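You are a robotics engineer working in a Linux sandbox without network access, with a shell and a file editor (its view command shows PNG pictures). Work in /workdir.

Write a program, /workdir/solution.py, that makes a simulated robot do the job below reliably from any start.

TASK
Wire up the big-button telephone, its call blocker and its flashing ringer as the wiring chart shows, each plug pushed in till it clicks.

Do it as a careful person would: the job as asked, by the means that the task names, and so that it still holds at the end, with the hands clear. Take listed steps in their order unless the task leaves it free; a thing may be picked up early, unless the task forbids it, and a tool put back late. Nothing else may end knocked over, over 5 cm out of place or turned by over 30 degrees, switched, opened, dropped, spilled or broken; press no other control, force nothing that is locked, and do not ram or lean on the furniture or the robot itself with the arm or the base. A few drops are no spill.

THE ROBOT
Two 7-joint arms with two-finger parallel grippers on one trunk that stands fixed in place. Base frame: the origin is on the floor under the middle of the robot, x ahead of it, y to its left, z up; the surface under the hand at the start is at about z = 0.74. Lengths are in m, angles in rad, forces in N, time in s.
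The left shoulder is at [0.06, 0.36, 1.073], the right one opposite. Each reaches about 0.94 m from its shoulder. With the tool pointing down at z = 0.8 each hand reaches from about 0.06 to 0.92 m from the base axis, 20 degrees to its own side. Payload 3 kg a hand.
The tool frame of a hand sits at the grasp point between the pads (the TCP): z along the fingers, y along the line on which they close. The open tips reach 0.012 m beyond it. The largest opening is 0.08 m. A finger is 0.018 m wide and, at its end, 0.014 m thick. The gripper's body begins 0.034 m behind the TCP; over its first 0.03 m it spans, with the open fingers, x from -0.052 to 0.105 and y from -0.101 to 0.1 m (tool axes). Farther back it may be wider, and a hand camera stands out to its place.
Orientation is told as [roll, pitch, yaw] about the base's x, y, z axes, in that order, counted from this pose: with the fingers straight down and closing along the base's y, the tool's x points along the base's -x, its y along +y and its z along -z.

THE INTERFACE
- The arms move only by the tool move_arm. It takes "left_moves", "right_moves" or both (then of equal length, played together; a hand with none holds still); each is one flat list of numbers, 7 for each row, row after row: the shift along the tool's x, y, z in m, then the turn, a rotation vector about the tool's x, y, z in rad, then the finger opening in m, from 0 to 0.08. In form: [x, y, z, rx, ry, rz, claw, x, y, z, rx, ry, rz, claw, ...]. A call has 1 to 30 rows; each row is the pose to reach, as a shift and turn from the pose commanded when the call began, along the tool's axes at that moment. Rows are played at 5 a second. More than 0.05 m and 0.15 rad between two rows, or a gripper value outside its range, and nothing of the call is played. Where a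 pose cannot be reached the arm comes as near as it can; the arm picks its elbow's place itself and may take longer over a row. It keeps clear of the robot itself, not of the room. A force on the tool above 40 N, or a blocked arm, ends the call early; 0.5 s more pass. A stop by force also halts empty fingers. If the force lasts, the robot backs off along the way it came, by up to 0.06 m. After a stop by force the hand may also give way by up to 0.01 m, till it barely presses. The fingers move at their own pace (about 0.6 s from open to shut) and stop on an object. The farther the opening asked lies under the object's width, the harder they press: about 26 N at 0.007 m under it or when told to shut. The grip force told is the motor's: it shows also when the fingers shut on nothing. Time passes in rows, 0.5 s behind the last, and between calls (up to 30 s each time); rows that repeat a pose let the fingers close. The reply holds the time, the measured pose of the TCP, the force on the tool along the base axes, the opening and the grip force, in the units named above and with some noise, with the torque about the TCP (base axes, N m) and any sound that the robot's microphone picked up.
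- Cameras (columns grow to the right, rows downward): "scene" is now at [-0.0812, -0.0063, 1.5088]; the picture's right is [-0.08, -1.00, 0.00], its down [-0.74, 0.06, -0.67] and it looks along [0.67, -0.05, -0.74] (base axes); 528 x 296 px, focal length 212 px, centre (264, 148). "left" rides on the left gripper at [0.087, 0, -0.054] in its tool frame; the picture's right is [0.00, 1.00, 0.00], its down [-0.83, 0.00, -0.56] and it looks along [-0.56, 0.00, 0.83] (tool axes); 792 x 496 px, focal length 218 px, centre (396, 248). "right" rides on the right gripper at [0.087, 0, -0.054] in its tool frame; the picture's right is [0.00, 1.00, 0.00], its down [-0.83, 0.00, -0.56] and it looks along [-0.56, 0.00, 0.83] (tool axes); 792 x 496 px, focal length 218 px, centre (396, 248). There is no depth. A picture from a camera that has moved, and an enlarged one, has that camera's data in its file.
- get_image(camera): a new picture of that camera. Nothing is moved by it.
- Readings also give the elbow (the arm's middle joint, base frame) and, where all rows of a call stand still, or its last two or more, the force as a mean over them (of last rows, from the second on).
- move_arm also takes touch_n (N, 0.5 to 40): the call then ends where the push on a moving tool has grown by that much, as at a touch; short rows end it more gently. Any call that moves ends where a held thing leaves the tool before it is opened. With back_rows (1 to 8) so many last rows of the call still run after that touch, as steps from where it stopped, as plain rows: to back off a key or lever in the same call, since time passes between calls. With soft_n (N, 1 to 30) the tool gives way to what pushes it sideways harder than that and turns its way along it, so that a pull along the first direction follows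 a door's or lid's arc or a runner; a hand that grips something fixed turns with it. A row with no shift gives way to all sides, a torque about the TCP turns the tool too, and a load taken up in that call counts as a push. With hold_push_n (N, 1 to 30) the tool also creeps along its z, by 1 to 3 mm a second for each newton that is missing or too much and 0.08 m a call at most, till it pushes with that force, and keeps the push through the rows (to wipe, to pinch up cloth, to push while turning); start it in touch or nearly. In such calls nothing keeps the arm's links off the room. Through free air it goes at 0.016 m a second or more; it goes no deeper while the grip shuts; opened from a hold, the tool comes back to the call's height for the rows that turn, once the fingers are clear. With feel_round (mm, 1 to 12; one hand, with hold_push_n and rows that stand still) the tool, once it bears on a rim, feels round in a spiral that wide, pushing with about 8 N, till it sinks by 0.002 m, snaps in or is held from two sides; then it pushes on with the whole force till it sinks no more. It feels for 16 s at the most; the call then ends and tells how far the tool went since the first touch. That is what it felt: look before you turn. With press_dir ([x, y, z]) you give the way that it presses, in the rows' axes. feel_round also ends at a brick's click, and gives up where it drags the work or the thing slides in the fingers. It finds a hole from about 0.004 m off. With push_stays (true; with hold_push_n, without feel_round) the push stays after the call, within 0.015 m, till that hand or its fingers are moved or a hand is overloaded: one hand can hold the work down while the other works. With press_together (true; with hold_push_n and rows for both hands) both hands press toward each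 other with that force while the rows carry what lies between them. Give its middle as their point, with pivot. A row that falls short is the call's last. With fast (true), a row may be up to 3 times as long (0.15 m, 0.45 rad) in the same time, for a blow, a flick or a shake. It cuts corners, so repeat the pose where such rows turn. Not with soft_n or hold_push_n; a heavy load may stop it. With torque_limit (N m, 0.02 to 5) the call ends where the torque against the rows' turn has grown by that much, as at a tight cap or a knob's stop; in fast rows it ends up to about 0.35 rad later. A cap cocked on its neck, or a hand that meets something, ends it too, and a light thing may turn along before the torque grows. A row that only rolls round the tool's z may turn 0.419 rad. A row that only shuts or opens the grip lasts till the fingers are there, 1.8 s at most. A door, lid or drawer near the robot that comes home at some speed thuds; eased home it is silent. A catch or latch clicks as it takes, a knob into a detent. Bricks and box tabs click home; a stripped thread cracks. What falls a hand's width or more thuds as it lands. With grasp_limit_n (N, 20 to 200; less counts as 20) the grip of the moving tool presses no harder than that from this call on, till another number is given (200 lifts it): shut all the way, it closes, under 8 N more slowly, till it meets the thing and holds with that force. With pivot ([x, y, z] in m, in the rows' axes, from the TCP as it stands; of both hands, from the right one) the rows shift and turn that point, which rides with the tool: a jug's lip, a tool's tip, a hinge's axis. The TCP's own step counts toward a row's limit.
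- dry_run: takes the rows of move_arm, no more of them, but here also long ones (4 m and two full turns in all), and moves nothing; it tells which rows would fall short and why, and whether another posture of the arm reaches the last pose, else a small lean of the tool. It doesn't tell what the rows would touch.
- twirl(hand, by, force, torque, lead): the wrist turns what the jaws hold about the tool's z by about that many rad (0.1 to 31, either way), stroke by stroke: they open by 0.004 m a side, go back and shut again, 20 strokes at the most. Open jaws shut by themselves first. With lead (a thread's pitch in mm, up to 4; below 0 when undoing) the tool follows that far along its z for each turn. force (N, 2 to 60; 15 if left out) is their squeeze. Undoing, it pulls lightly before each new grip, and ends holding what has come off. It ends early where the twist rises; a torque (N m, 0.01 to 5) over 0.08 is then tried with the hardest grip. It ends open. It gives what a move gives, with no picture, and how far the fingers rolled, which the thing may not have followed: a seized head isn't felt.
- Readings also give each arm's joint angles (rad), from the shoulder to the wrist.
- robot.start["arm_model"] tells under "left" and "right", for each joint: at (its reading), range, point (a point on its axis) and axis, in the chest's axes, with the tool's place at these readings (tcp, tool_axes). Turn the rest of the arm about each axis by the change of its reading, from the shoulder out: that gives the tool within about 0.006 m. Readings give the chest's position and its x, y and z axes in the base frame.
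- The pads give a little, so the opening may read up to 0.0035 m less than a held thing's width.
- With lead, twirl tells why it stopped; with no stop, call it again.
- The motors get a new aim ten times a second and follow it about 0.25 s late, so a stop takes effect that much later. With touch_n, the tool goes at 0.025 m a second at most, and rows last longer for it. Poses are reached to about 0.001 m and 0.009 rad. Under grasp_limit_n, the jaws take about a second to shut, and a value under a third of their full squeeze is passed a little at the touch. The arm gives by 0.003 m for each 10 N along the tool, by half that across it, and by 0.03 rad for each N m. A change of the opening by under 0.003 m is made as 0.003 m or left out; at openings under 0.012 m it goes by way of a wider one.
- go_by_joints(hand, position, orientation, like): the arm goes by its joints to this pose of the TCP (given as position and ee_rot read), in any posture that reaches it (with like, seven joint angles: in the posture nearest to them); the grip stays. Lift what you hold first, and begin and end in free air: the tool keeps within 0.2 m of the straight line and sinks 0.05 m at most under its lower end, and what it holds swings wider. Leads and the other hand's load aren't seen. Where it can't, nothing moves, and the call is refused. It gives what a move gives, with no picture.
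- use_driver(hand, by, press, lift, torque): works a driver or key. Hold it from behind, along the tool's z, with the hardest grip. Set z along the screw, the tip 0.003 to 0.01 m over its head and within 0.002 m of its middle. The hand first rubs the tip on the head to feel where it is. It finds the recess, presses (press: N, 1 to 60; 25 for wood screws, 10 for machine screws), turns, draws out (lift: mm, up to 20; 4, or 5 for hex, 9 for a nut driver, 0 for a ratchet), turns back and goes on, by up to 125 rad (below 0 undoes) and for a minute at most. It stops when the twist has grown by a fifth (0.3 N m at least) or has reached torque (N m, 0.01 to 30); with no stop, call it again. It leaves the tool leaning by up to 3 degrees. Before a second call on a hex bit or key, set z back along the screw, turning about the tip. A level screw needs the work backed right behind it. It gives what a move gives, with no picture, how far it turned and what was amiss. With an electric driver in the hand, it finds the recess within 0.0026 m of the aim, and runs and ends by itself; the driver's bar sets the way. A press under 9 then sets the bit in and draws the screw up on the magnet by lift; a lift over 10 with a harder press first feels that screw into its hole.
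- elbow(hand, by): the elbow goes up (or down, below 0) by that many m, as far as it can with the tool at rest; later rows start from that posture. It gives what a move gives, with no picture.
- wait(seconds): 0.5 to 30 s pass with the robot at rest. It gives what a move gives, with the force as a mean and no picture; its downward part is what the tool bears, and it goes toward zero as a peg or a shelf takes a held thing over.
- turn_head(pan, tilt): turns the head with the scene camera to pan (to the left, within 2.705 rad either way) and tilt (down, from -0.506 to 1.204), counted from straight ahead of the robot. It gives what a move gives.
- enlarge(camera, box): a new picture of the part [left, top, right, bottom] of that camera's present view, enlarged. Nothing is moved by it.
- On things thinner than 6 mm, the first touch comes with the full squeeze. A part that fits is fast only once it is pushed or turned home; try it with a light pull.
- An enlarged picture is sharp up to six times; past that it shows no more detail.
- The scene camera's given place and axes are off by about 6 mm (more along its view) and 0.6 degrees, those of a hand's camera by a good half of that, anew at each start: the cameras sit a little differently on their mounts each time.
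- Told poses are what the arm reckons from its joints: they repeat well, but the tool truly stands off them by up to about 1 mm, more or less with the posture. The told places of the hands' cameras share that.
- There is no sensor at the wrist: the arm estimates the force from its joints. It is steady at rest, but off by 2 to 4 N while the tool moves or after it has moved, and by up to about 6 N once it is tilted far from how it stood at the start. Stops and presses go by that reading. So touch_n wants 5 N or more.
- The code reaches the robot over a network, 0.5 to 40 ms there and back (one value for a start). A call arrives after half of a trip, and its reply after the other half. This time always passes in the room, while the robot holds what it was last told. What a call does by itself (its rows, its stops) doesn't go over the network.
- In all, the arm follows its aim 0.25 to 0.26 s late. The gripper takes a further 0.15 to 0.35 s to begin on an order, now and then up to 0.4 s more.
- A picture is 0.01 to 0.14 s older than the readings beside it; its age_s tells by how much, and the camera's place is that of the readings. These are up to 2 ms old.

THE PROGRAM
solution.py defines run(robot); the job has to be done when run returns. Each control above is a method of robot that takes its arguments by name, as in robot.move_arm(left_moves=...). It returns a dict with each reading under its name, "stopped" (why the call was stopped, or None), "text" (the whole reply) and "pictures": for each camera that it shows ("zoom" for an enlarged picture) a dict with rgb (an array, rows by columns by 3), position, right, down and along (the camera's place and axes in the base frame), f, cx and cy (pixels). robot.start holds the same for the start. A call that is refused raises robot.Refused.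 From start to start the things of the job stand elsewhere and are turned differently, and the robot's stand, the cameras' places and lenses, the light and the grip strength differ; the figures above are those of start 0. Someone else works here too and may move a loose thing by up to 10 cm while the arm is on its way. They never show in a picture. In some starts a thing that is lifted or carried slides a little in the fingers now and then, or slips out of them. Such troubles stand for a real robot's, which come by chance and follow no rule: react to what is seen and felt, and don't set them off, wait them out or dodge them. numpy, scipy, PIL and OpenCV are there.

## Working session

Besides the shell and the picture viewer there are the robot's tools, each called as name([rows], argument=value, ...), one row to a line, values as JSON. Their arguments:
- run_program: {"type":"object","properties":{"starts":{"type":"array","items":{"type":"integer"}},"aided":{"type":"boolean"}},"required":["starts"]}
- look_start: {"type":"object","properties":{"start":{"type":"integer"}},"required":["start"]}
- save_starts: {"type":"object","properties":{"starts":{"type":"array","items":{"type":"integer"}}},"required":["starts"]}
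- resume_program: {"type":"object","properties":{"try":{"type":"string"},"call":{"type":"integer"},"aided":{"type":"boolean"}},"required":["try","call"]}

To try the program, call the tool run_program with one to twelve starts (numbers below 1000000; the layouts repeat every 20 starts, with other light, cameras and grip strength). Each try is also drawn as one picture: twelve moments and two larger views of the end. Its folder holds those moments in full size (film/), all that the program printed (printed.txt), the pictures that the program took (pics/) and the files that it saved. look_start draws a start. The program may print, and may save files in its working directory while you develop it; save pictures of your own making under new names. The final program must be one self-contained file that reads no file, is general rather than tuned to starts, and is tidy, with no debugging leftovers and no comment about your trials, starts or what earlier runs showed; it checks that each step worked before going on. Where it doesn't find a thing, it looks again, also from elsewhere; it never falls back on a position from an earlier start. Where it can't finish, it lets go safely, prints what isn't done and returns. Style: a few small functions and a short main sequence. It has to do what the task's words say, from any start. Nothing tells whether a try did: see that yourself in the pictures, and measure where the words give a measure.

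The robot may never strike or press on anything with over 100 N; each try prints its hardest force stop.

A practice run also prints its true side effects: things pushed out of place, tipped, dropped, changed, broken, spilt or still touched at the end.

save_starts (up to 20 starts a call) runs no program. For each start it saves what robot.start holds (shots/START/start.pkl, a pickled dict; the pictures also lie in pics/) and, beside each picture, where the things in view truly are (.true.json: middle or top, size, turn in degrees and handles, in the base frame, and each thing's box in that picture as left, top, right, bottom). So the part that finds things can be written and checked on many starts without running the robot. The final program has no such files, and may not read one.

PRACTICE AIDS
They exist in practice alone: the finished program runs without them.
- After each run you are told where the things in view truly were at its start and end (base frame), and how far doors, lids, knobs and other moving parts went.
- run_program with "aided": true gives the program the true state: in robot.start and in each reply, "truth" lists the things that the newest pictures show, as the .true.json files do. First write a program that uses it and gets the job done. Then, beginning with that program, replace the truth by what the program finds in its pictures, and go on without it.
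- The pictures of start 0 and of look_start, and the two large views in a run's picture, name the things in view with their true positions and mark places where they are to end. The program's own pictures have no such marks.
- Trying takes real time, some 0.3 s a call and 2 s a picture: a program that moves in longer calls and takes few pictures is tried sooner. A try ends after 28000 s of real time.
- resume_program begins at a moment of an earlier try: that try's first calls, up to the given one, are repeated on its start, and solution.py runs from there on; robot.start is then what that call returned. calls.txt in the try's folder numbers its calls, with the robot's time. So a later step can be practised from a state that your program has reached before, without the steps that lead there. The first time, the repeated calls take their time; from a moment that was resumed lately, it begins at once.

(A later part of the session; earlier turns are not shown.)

View /workdir/tmp/v.png

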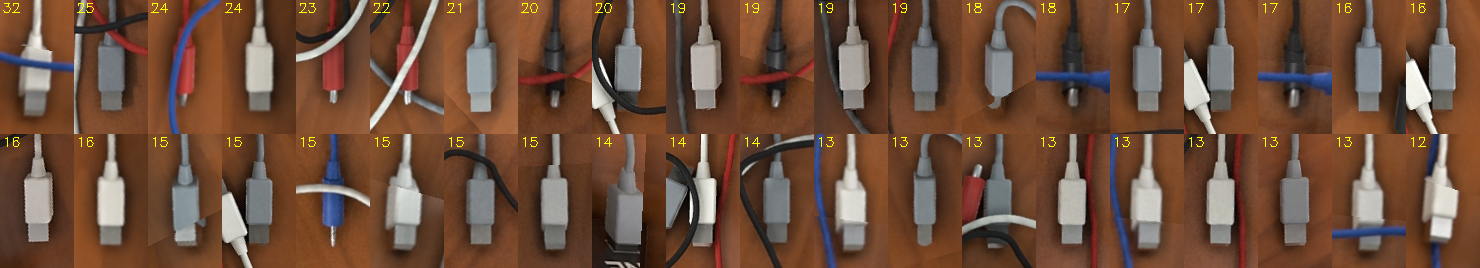

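```bash
cd /workdir && cat src/a_base.py
```

```text
"""Wire up the big-button telephone, its call blocker and its flashing ringer."""
import contextlib
import itertools
from collections import namedtuple

import cv2
import numpy as np
from scipy.ndimage import gaussian_filter, map_coordinates
from scipy.optimize import least_squares
from scipy.spatial.transform import Rotation

UP = np.array([0.0, 0.0, 1.0])
TOOL_DOWN = np.diag([-1.0, 1.0, -1.0])
CAMERA_IN_TOOL = np.array([0.087, 0.0, -0.054])
TABLE_Z = 0.74
TRAVEL_Z = TABLE_Z + 0.125
SNAG_N, PUSH_N = 12, 31

# The five devices stand in one row with their fronts flush. Places are given in the row's
# frame: s to the right of the line terminal's socket, d out from the fronts, h above the table.
SOCKET_H = 0.030
DEVICE_H = 0.056
PLUG_H, BODY_LENGTH, CABLE_WIDTH = 0.006, 0.026, 0.004
TABLE_S, TABLE_D = (-0.185, 1.0), 0.248
Socket = namedtuple("Socket", "name lead s face")  # face: brightness of the front against the rim
SOCKETS = [
    Socket("line terminal LINE", "grey", 0.0, 1.2),
    Socket("call blocker LINE", "grey", 0.104, 0.3),
    Socket("call blocker PHONE", "white", 0.150, 0.3),
    Socket("call blocker 6 V", "black", 0.196, 0.3),
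    Socket("power block 6 V", "black", 0.291, 0.8),
    Socket("power block 9 V", "red", 0.339, 0.8),
    Socket("telephone LINE", "white", 0.465, 1.2),
    Socket("telephone BELL", "blue", 0.555, 1.2),
    Socket("flashing ringer BELL", "blue", 0.692, 1.2),
    Socket("flashing ringer 9 V", "red", 0.748, 1.2),
]

# The devices' tops as coloured patches: from s, to s, from depth, to depth (mm), colour.
WOOD = (150, 85, 50)
TELEPHONE_TOP = [(410, 610, 0, 188, (200, 192, 165))] + [
    (423 + 36 * i, 454 + 36 * i, 34 + 36 * j, 64 + 36 * j, (140, 140, 142)) for i in range(3) for j in range(4)]
FIXED_TOPS = [
    (-34, 34, 0, 50, (215, 210, 200)),
    (80, 220, 0, 80, (70, 70, 70)), (93, 164, 30, 70, (160, 175, 145)), (179, 211, 34, 66, (190, 60, 60)),
    (265, 365, 0, 62, (125, 125, 128)), (287, 347, 28, 54, (195, 195, 195)),
    (660, 780, 0, 76, (205, 205, 200)), (730, 770, 30, 70, (215, 130, 40)),
]

# The leads in the order of wiring, the small loops first: length, how far the loop reaches out when it is
# plugged in, width of a plug's body, length of its metal tip, and the size of the mouth that takes it.
Lead = namedtuple("Lead", "length loop width tip mouth")
LEADS = {
    "grey": Lead(0.30, 0.137, 0.015, 0.014, (0.0130, 0.0091)),
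    "black": Lead(0.31, 0.140, 0.012, 0.010, (0.0066, 0.0066)),
    "blue": Lead(0.33, 0.148, 0.012, 0.015, (0.0043, 0.0043)),
    "white": Lead(0.51, 0.180, 0.015, 0.014, (0.0130, 0.0091)),
    "red": Lead(0.61, 0.190, 0.012, 0.010, (0.0066, 0.0066)),
}
LEAD_TONES = {"grey": (0.49, -1.03, 0), "white": (0.9, -0.94, 0), "black": (-0.42, -0.91, 0),
              "red": (-0.32, 0.05, 0.83), "blue": (0.05, -1.84, 0.16)}
WOOD_TONES = [(0, 0, 0), (-0.6, 0, 0), (-0.3, -0.25, 0), (0.25, -0.3, 0), (0.5, -0.5, 0)]  # plain, shaded, shining


class Setback(Exception):
    """A step did not work out; the scene has to be looked at afresh."""


class NoWay(Setback):
    """A way of tackling a plug is not open; nothing has been moved."""


def distance(first, second):
    return np.linalg.norm(first - second)


def heading(angle):
    return np.array([np.cos(angle), np.sin(angle), 0.0])


def wrap(angle):
    return (angle + np.pi) % (2 * np.pi) - np.pi


def attitude(yaw, tilt):
    """Tool axes with the camera behind the heading and the fingers tilted forward."""
    return Rotation.from_euler("yz", [-tilt, yaw]).as_matrix() @ TOOL_DOWN


# ---------------------------------------------------------------- cameras and arms

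class View:
    """A picture with its camera, corrected by the error of the camera's mount."""

    def __init__(self, picture, error=np.zeros(4)):
        axes = np.array([picture["right"], picture["down"], picture["along"]])
        self.rgb = picture["rgb"]
        self.position = picture["position"] + error[:3] @ axes
        self.axes = Rotation.from_rotvec([0, 0, error[3]]).as_matrix() @ axes
        self.f = picture["f"]
        self.centre = np.array([picture["cx"], picture["cy"]]) - 0.5

    def project(self, points):
        local = (points - self.position) @ self.axes.T
        return self.f * local[..., :2] / np.maximum(local[..., 2:], 1e-3) + self.centre

    def rectify(self, points):
        """The colours seen at a grid of points."""
        return cv2.remap(self.rgb, self.project(points).astype(np.float32), None, cv2.INTER_LINEAR,
                         borderMode=cv2.BORDER_REPLICATE).astype(np.float32)

    def shows(self, points):
        """Which points lie in the picture, short of the hand's own fingers."""
        column, line = np.moveaxis(self.project(points), -1, 0)
        return (line > 0) & (line < self.centre[1] + 0.25 * self.f) & (column > 0) & (column < self.rgb.shape[1] - 1)

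    def sample(self, image, points):
        pixels = self.project(points)
        return map_coordinates(image, [pixels[..., 1], pixels[..., 0]], order=1, mode="nearest")


def mosaic(views, points):
    """The colours at a grid of points, each taken from the nearest camera."""
    nearest = np.argmin([np.linalg.norm(points - view.position, axis=-1) for view in views], axis=0)
    return np.choose(nearest[..., None], [view.rectify(points) for view in views])


class Hand:
    """One arm with its gripper and camera."""

    def __init__(self, robot, name):
        self.robot, self.name = robot, name
        self.side = 1 if name == "left" else -1
        self.reading = robot.start
        self.yaw = self.tilt = 0.0
        self.opening = 0.08
        self.clicked = False
        self.camera_error = np.zeros(4)

    def read(self, key):
        return np.array(self.reading[f"{self.name}_{key}"])

    @property
    def position(self):
        return self.read("position")

    @property
    def axes(self):
        return Rotation.from_euler("xyz", self.read("ee_rot")).as_matrix() @ TOOL_DOWN

    @property
    def holding(self):
        return self.opening == 0 and self.read("finger_gap") > 0.002

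    def rows(self, poses):
        here, axes = self.position, self.axes
        return [[*axes.T @ (position - here), *Rotation.from_matrix(axes.T @ attitude(yaw, tilt)).as_rotvec(),
                 self.opening] for position, yaw, tilt in poses]

    def play(self, rows, **options):
        self.reading = self.robot.move_arm(**{f"{self.name}_moves": np.ravel(rows).tolist()}, **options)
        self.clicked = self.clicked or "snap" in (self.reading.get("heard") or "")
        return self.reading["stopped"]

    def reaches(self, poses):
        reply = self.robot.dry_run(**{f"{self.name}_moves": np.ravel(self.rows(poses)).tolist()})
        return "fall short" not in reply["text"]

    def go(self, position, yaw=None, tilt=None, step=0.035, rest=0, **options):
        """Move along a straight line, and make sure of having arrived."""
        start = np.r_[self.position, self.yaw, self.tilt]
        end = np.r_[position, self.yaw if yaw is None else yaw, self.tilt if tilt is None else tilt]
        count = int(max(np.linalg.norm((end - start)[:3]) / step, np.linalg.norm((end - start)[3:]) / 0.11)) + 1
        path = np.r_[np.linspace(start, end, count + 1)[1:], np.tile(end, (rest, 1))]
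        for part in np.array_split(path, len(path) // 22 + 1):
            stopped = self.play(self.rows((pose[:3], *pose[3:]) for pose in part), **options)
            if stopped or np.linalg.norm(self.position - part[-1, :3]) > 0.006:
                roll, pitch, yaw = self.read("ee_rot")
                self.yaw, self.tilt = self.yaw + wrap(yaw - self.yaw), -pitch
                note("snag", str(stopped)[:18], self.position - part[-1, :3], self.position, self.read("contact_force"), self.read("joint angles"))
                raise Setback(f"the {self.name} hand did not arrive")
            self.yaw, self.tilt = part[-1, 3:]

    def travel(self, position, yaw, tilt, rest=0):
        """Go over the top of everything on the table."""
        if self.position[2] < TRAVEL_Z - 0.005:
            self.go(np.r_[self.position[:2], TRAVEL_Z])
        if position[2] < TRAVEL_Z:
            self.go(np.r_[position[:2], TRAVEL_Z], yaw, tilt)
        self.go(position, yaw, tilt, step=0.015 if position[2] < TRAVEL_Z else 0.035, rest=rest)

    def unwind(self, position, yaw):
        """Bring the arm back to its plain posture, with the fingers straight down."""
        self.reading = self.robot.go_by_joints(hand=self.name, position=position.tolist(), orientation=[0, 0, yaw],
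                                               like=[0, 0.1, 0, 2.2, 0, 1, 0])
        self.yaw, self.tilt = yaw, 0.0

    def shift(self, offset, rows=1, rest=0, **options):
        """Shift the commanded pose in equal steps; returns why it stopped early, if it did."""
        steps = np.minimum(np.arange(1, rows + rest + 1) / rows, 1)
        return self.play([[*self.axes.T @ offset * part, 0, 0, 0, self.opening] for part in steps], **options)

    def grip(self, opening):
        self.opening = opening
        self.shift(np.zeros(3), rest=3)
        return float(self.read("finger_gap"))

    def look(self, point=None, zoom=1):
        """A picture of this hand's camera, enlarged round a point if one is given."""
        if point is None:
            return View(self.robot.get_image(camera=self.name)["pictures"][self.name], self.camera_error)
        return View(self.enlarge(point, zoom), self.camera_error)

    def enlarge(self, point, zoom):
        first = self.robot.start["pictures"][self.name]
        lens_axes = np.array([[0, 1, 0], [-0.827, 0, -0.562], [-0.562, 0, 0.827]])
        local = lens_axes @ (self.axes.T @ (point - self.position) - CAMERA_IN_TOOL) - self.camera_error[:3]
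        size = np.array(first["rgb"].shape[1::-1])
        half = size / 2 / zoom
        middle = np.clip(first["f"] * local[:2] / local[2] + size / 2, half, size - half)
        box = np.r_[middle - half, middle + half].round().astype(int).tolist()
        return self.robot.enlarge(camera=self.name, box=box)["pictures"]["zoom"]


def pad_borders(gap, outward):
    """Points (tool frame) along the four borders between the black pads and the light fingers."""
    t = np.linspace(0, 1, 14)[:, None]
    lines = []
    for side in (1, -1):
        y = gap / 2 + outward
        lines.append([0.0086, side * (y + 0.0094), -0.004] + t * [0, 0, 0.012])
        lines.append([-0.007, side * (y + 0.0080), -0.0063] + t * [0.013, 0, 0])
    return np.array(lines)


def calibrate(hand):
    """Find the error of the camera's mount from where the open hand's own pads appear."""
    picture = hand.enlarge(hand.position, 2.4)
    grey = gaussian_filter(picture["rgb"].mean(2), 0.7)

    def borders(outward):
        return pad_borders(0.08, outward) @ hand.axes.T + hand.position

    view = View(picture)
    trials = np.array(list(itertools.product(range(-11, 12), range(-11, 12), range(-20, 21)))) / 1000
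    shifts = (trials @ view.axes)[:, None, None]
    light, dark = (view.sample(np.log(grey + 10), borders(outward) - shifts) for outward in (0.001, -0.001))
    contrast = np.clip(light - dark, -1, 0.6).mean(2)
    error = np.r_[trials[np.argmax(contrast.mean(1) + contrast.min(1))], 0]
    offsets = np.linspace(-0.0012, 0.0012, 49)
    for _ in range(3):
        view = View(picture, error)
        across = np.array([borders(outward) for outward in offsets])
        weight = np.maximum(np.gradient(view.sample(grey, across), axis=0), 1e-3)[..., None] ** 3
        seen = view.project((across * weight).sum(0) / weight.sum(0))

        def misses(trial):
            lines = View(picture, trial).project(borders(0))
            along = lines[:, -1:] - lines[:, :1]
            normal = along[..., ::-1] * [1, -1] / np.linalg.norm(along, axis=2, keepdims=True)
            return ((seen - lines) * normal).sum(2).ravel()

        fit = least_squares(misses, error, loss="soft_l1", f_scale=0.3, x_scale=[1e-3, 1e-3, 1e-3, 1e-2])
        error = fit.x
    if np.median(abs(fit.fun)) > 0.6:
        raise Setback(f"the {hand.name} camera could not make out its own fingers")
    hand.camera_error = error


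# ---------------------------------------------------------------- the row of devices

class Row:
    """The frame of the device fronts; yaw is the heading of a plug that goes into them."""

    def __init__(self, origin, yaw):
        self.origin, self.yaw = origin, yaw
        self.axes = np.array([heading(yaw - np.pi / 2), -heading(yaw), UP])

    def point(self, s, d, h=0.0):
        return self.origin + np.stack(np.broadcast_arrays(s, d, h), -1) @ self.axes

    def place(self, point):
        return (point - self.origin) @ self.axes.T


def match_tops(views, patches, deep, around, reach, turns):
    """The row frame, within reach of a guess, in which the coloured patches fit the pictures best."""
    cell = 0.003
    corners = np.array([patch[:4] for patch in patches]) / 1000
    s = np.arange(corners[:, 0].min() - 0.02, corners[:, 1].max() + 0.02, cell)
    depth = np.arange(0, deep, cell)
    template = np.tile(np.float32(WOOD), (len(depth), len(s), 1))
    for (left, right, near, far), patch in zip(corners, patches):
        template[np.ix_((depth >= near) & (depth < far), (s >= left) & (s < right))] = patch[4]
    margin = int(reach / cell)
    wide_s, wide_depth = (axis[0] + cell * np.arange(-margin, len(axis) + margin) for axis in (s, depth))
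    best = (-1, None)
    for turn in turns:
        row = Row(around.origin, around.yaw + turn)
        row.origin = row.origin + around.point(s.mean(), 0) - row.point(s.mean(), 0)
        grid = row.point(wide_s[None], -wide_depth[:, None], DEVICE_H)
        fit = cv2.matchTemplate(mosaic(views, grid), template, cv2.TM_CCOEFF_NORMED)
        i, j = np.unravel_index(fit.argmax(), fit.shape)
        if fit[i, j] > best[0]:
            best = fit[i, j], Row(row.point((j - margin) * cell, (margin - i) * cell), row.yaw)
    return best


def sight_socket(hand, socket, guess, row, zoom, reach):
    """The camera's place and the point of the front's plane where it sees the socket's mouth."""
    cell = 0.00015
    kind = LEADS[socket.lead]
    view = hand.look(guess, zoom)

    def grid(half_width, half_height):
        return np.meshgrid(*(cell * np.arange(-int(half / cell), int(half / cell) + 1)
                             for half in (half_width, half_height)))

    u, v = grid(*np.add(kind.mouth, 0.006) / 2)
    if kind.mouth[0] == kind.mouth[1]:
        outside = np.hypot(u, v) - kind.mouth[0] / 2
    else:
        outside = np.maximum(abs(u) - kind.mouth[0] / 2, abs(v) - kind.mouth[1] / 2)
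    template = np.interp(outside, [-0.0002, 0.0002, 0.0004, 0.0008], [0.15, 1, 1, socket.face])
    wide_u, wide_v = grid(u.max() + reach, v.max() + 0.007)
    points = guess + wide_u[..., None] * row.axes[0] + wide_v[..., None] * UP
    front = view.rectify(points).mean(2)
    fit = cv2.matchTemplate(front, template.astype(np.float32), cv2.TM_CCOEFF_NORMED)
    i, j = np.unravel_index(fit.argmax(), fit.shape)
    note("socket", socket.name, fit[i, j], image=front if fit[i, j] < 0.8 else None)
    if fit[i, j] < 0.65:
        return None
    return view.position, points[i + len(u) // 2, j + u.shape[1] // 2]


def locate_socket(hand, socket, row):
    """Triangulate a socket's mouth from two sides, and from more if those disagree."""
    guess = row.point(socket.s, 0, SOCKET_H)
    hand.opening = 0.08
    rays, move = [], hand.travel
    for aside, out in ((0.035, 0.07), (-0.035, 0.07), (0.05, 0.09), (-0.05, 0.09), (0.0, 0.08)):
        station = row.point(socket.s - aside * hand.side, out, 0.085)
        move(station, row.yaw, 0.2, rest=2)
        move = hand.go
        ray = sight_socket(hand, socket, guess, row, 4, 0.02)
        if ray is None:
            continue
        for other in rays:
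            mouth, miss = meet(ray, other)
            apart = np.linalg.norm(ray[0] - other[0]) > 0.045
            note("meet", socket.name, miss, row.place(mouth))
            if apart and miss < 0.001 and np.linalg.norm(mouth - guess) < 0.025:
                return mouth
        rays.append(ray)
    raise Setback(f"{socket.name} was not found")


def meet(first, second):
    """The point nearest to two rays, each given by two points, and how far they pass apart."""
    (a, b), (c, d) = first, second
    t, u = np.linalg.lstsq(np.c_[b - a, c - d], c - a, rcond=None)[0]
    p, q = a + t * (b - a), c + u * (d - c)
    return (p + q) / 2, np.linalg.norm(p - q)


def find_row(hands):
    """Find the devices by their tops, then fix the row's frame by its two outermost sockets."""
    for x, height in ((0.63, 1.05), (0.55, 1.08), (0.68, 1.08)):
        for hand in hands[::-1]:
            hand.travel(np.array([x, 0.2 * hand.side, height]), 0.0, 0.05, rest=1)
        views = [hand.look() for hand in hands]
        fit, row = match_tops(views, FIXED_TOPS + TELEPHONE_TOP, 0.1,
                              Row(np.array([0.7, 0.37, TABLE_Z]), 0.0), 0.27, np.radians(np.arange(-24, 24.1, 1)))
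        note("row", fit, row.origin, row.yaw)
        if fit < 0.4:
            continue
        try:
            ends = [locate_socket(hands[0], SOCKETS[0], row), locate_socket(hands[1], SOCKETS[-1], row)]
        except Setback:
            continue
        along = ends[1] - ends[0]
        note("ends", ends, np.linalg.norm(along))
        if abs(np.linalg.norm(along) - SOCKETS[-1].s) < 0.008:
            origin = np.r_[ends[0][:2], (ends[0][2] + ends[1][2]) / 2 - SOCKET_H]
            return Row(origin, np.arctan2(along[0], -along[1]))
    raise Setback("the devices were not found")
```

```bash
cd /workdir && cat src/b_map.py
```

```text
def find_telephone(hand, row):
    """The telephone is loose and stands askew: its own frame, from its top."""
    hand.opening = 0.08
    for s, d in ((0.51, 0.03), (0.46, 0.08), (0.56, 0.08)):
        hand.travel(row.point(s, d, 0.24), row.yaw, 0.1, rest=1)
        fit, frame = match_tops([hand.look()], TELEPHONE_TOP, 0.21, row, 0.11, np.radians(np.arange(-30, 30.1, 1)))
        note("phone", fit, row.place(frame.point(0.51, 0)), frame.yaw - row.yaw)
        if fit > 0.4:
            return frame
    raise Setback("the telephone was not found")


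# ---------------------------------------------------------------- the leads on the table

Part = namedtuple("Part", "lead centre yaw width")  # a plug's body, headed like its tip, or a piece of cable


def tones(rgb):
    """Brightness, red against blue, and both against green, on a logarithmic scale."""
    return np.log(rgb + 8) @ np.float32([[0, 1, 1], [1, 0, -2], [0, -1, 1]])


def shares(tone):
    """How likely a tone, counted from that of the wood, is each lead's colour."""
    known = np.float32(list(LEAD_TONES.values()) + WOOD_TONES)
    misfit = (((tone[..., None, :] - known) / np.float32([0.2, 0.2, 0.15])) ** 2).sum(-1)
    likely = np.exp((misfit.min(-1, keepdims=True) - misfit) / 2)
    return dict(zip(LEAD_TONES, np.moveaxis(likely / likely.sum(-1, keepdims=True), -1, 0)))


def plug_template(kind):
    """Weights, in millimetre cells round a plug, for its own colour and for anything but wood."""
    along, across = np.meshgrid(np.arange(-44, 45), abs(np.arange(-14, 15)))
    side, tip, pin = 500 * kind.width, 13 + 1000 * kind.tip, 500 * kind.mouth[0] - 0.5

    def zone(start, end, inner, outer):
        inside = (along >= start) & (along <= end) & (across >= inner) & (across <= outer)
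        return np.float32(inside / inside.sum())

    beyond = zone(tip + 2, tip + 14, 0, 3)
    own = (zone(-13, 13, 0, side - 0.5) - 0.6 * zone(-13, 13, side + 1, side + 4) - 0.3 * zone(-22, -14, 5, side + 1)
           - 0.1 * zone(14, 20, pin + 1, side + 1) + 0.3 * zone(-44, -14, 0, 2) - 0.3 * beyond)
    return own, 0.2 * zone(14, tip - 1, 0, pin - 1) - 0.1 * beyond


class Map:
    """The table in front of the devices as seen from above, in millimetre cells."""

    def __init__(self, views, row, phone):
        self.row, self.views = row, views
        points = row.point(np.arange(*TABLE_S, 0.001)[None], np.arange(0, TABLE_D, 0.001)[:, None], PLUG_H)
        s, d, _ = np.moveaxis(phone.place(points), -1, 0)
        bare = (d > 0.003) | (abs(s - 0.51) > 0.105)
        tone = np.zeros(points.shape, np.float32)
        nearest = np.full(bare.shape, np.inf)
        self.woods = []
        for view in views:
            seen = bare & view.shows(points)
            distance = np.linalg.norm((points - view.position)[..., :2], axis=-1)
            picture = tones(view.rectify(points))
            self.woods.append(np.median(picture[seen & (distance < 0.22)], axis=0))
            better = seen & (distance < nearest)
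            tone[better], nearest[better] = picture[better] - self.woods[-1], distance[better]
        self.colours = shares(tone)
        chroma = cv2.GaussianBlur(tone, (0, 0), 0.8)[..., 1:]
        ground = np.dstack([cv2.medianBlur(np.clip(128 + 60 * layer, 0, 255).astype(np.uint8), 45) / 60 - 128 / 60
                            for layer in np.moveaxis(chroma, -1, 0)])
        off = np.maximum(ground[..., 0] - chroma[..., 0], chroma[..., 1] - ground[..., 1])
        self.things = np.clip((off - 0.2) / 0.2, 0, 1).astype(np.float32)
        self.tone, self.fits = tone, {}

    def patch(self, layer, centre, yaw, along, across):
        """A layer on a grid (mm) laid out from a centre along a heading."""
        points = centre + (along[None, :, None] * heading(yaw) + across[:, None, None] * heading(yaw + np.pi / 2)) / 1000
        cells = (self.row.place(points)[..., :2] - [TABLE_S[0], 0]) * 1000
        return cv2.remap(layer, cells.astype(np.float32), None, cv2.INTER_LINEAR)

    def cell(self, column, line):
        return self.row.point(TABLE_S[0] + column / 1000, line / 1000, PLUG_H)

    def plugs(self, lead):
        """The plugs of a lead that lie on the table, the clearest first."""
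        blobs = cv2.GaussianBlur(self.colours[lead], (0, 0), 4)
        found = []
        while len(found) < 8 and blobs.max() > 0.5:
            peak = cv2.minMaxLoc(blobs)[3]
            cv2.circle(blobs, peak, 18, 0, -1)
            found.append(self.fit_plug(lead, self.cell(*peak)))
        plugs = []
        for fit, plug in sorted(found, key=lambda pair: -pair[0]):
            if fit > 0.75 and all(np.linalg.norm(plug.centre - other.centre) > 0.02 for other in plugs):
                plugs.append(plug)
                self.fits[id(plug)] = fit
        return plugs

    def fit_plug(self, lead, near):
        layers = list(zip((self.colours[lead], self.things), plug_template(LEADS[lead])))

        def place(yaw):
            fit = sum(cv2.matchTemplate(self.patch(layer, near, yaw, np.arange(-58, 59), np.arange(-19, 20)),
                                        weights, cv2.TM_CCORR) for layer, weights in layers)
            _, best, _, (j, i) = cv2.minMaxLoc(fit)
            return best, yaw, near + ((j - 14) * heading(yaw) + (i - 5) * heading(yaw + np.pi / 2)) / 1000

        rough = max(map(place, np.radians(np.arange(0, 360, 6))))[1]
        fit, yaw, centre = max(map(place, rough + np.radians(np.arange(-5, 6))))
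        return fit, Part(lead, centre, wrap(yaw), LEADS[lead].width)

    def cable(self, lead):
        """Straight, thin pieces of a lead."""
        core = cv2.GaussianBlur(self.colours[lead], (0, 0), 1.2)
        core[:30] = 0  # the shade of the fronts
        cells = np.argwhere(core > 0.5)[:, ::-1]
        pieces, unvisited = [], np.ones(len(cells), bool)
        while unvisited.any():
            distance = np.linalg.norm(cells - cells[unvisited][0], axis=1)
            unvisited &= distance > 8
            near = cells[distance < 11]
            if len(near) > 35:
                spread, axes = np.linalg.eigh(np.cov(near.T))
                along = axes[:, 1] @ self.row.axes[:2]
                if spread[0] < 3.5 and spread[1] > 25:
                    pieces.append(Part(lead, self.cell(*near.mean(0)), np.arctan2(along[1], along[0]), CABLE_WIDTH))
        return pieces

    def clutter(self, part):
        """How much lies where the fingers would come down beside a part; about 1 for a cable."""
        beside = 500 * part.width + np.arange(2.5, 18)
        others = self.things * (1 - self.colours[part.lead])
        return self.patch(others, part.centre, part.yaw, np.arange(-15, 7), np.r_[-beside, beside]).sum() / 100

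    def covered(self, plug):
        """Whether another lead lies across a plug."""
        others = sum(layer for lead, layer in self.colours.items() if lead != plug.lead)
        return self.patch(others, plug.centre, plug.yaw, np.arange(-20, 11), np.arange(-1, 2)).sum() > 9

    def seated(self, lead, points):
        """How much of a lead's colour shows at some points above the table."""
        best = np.argmin([np.linalg.norm(view.position - points.mean(0)) for view in self.views])
        return shares(tones(self.views[best].rectify(points[None])) - self.woods[best])[lead].mean()
```

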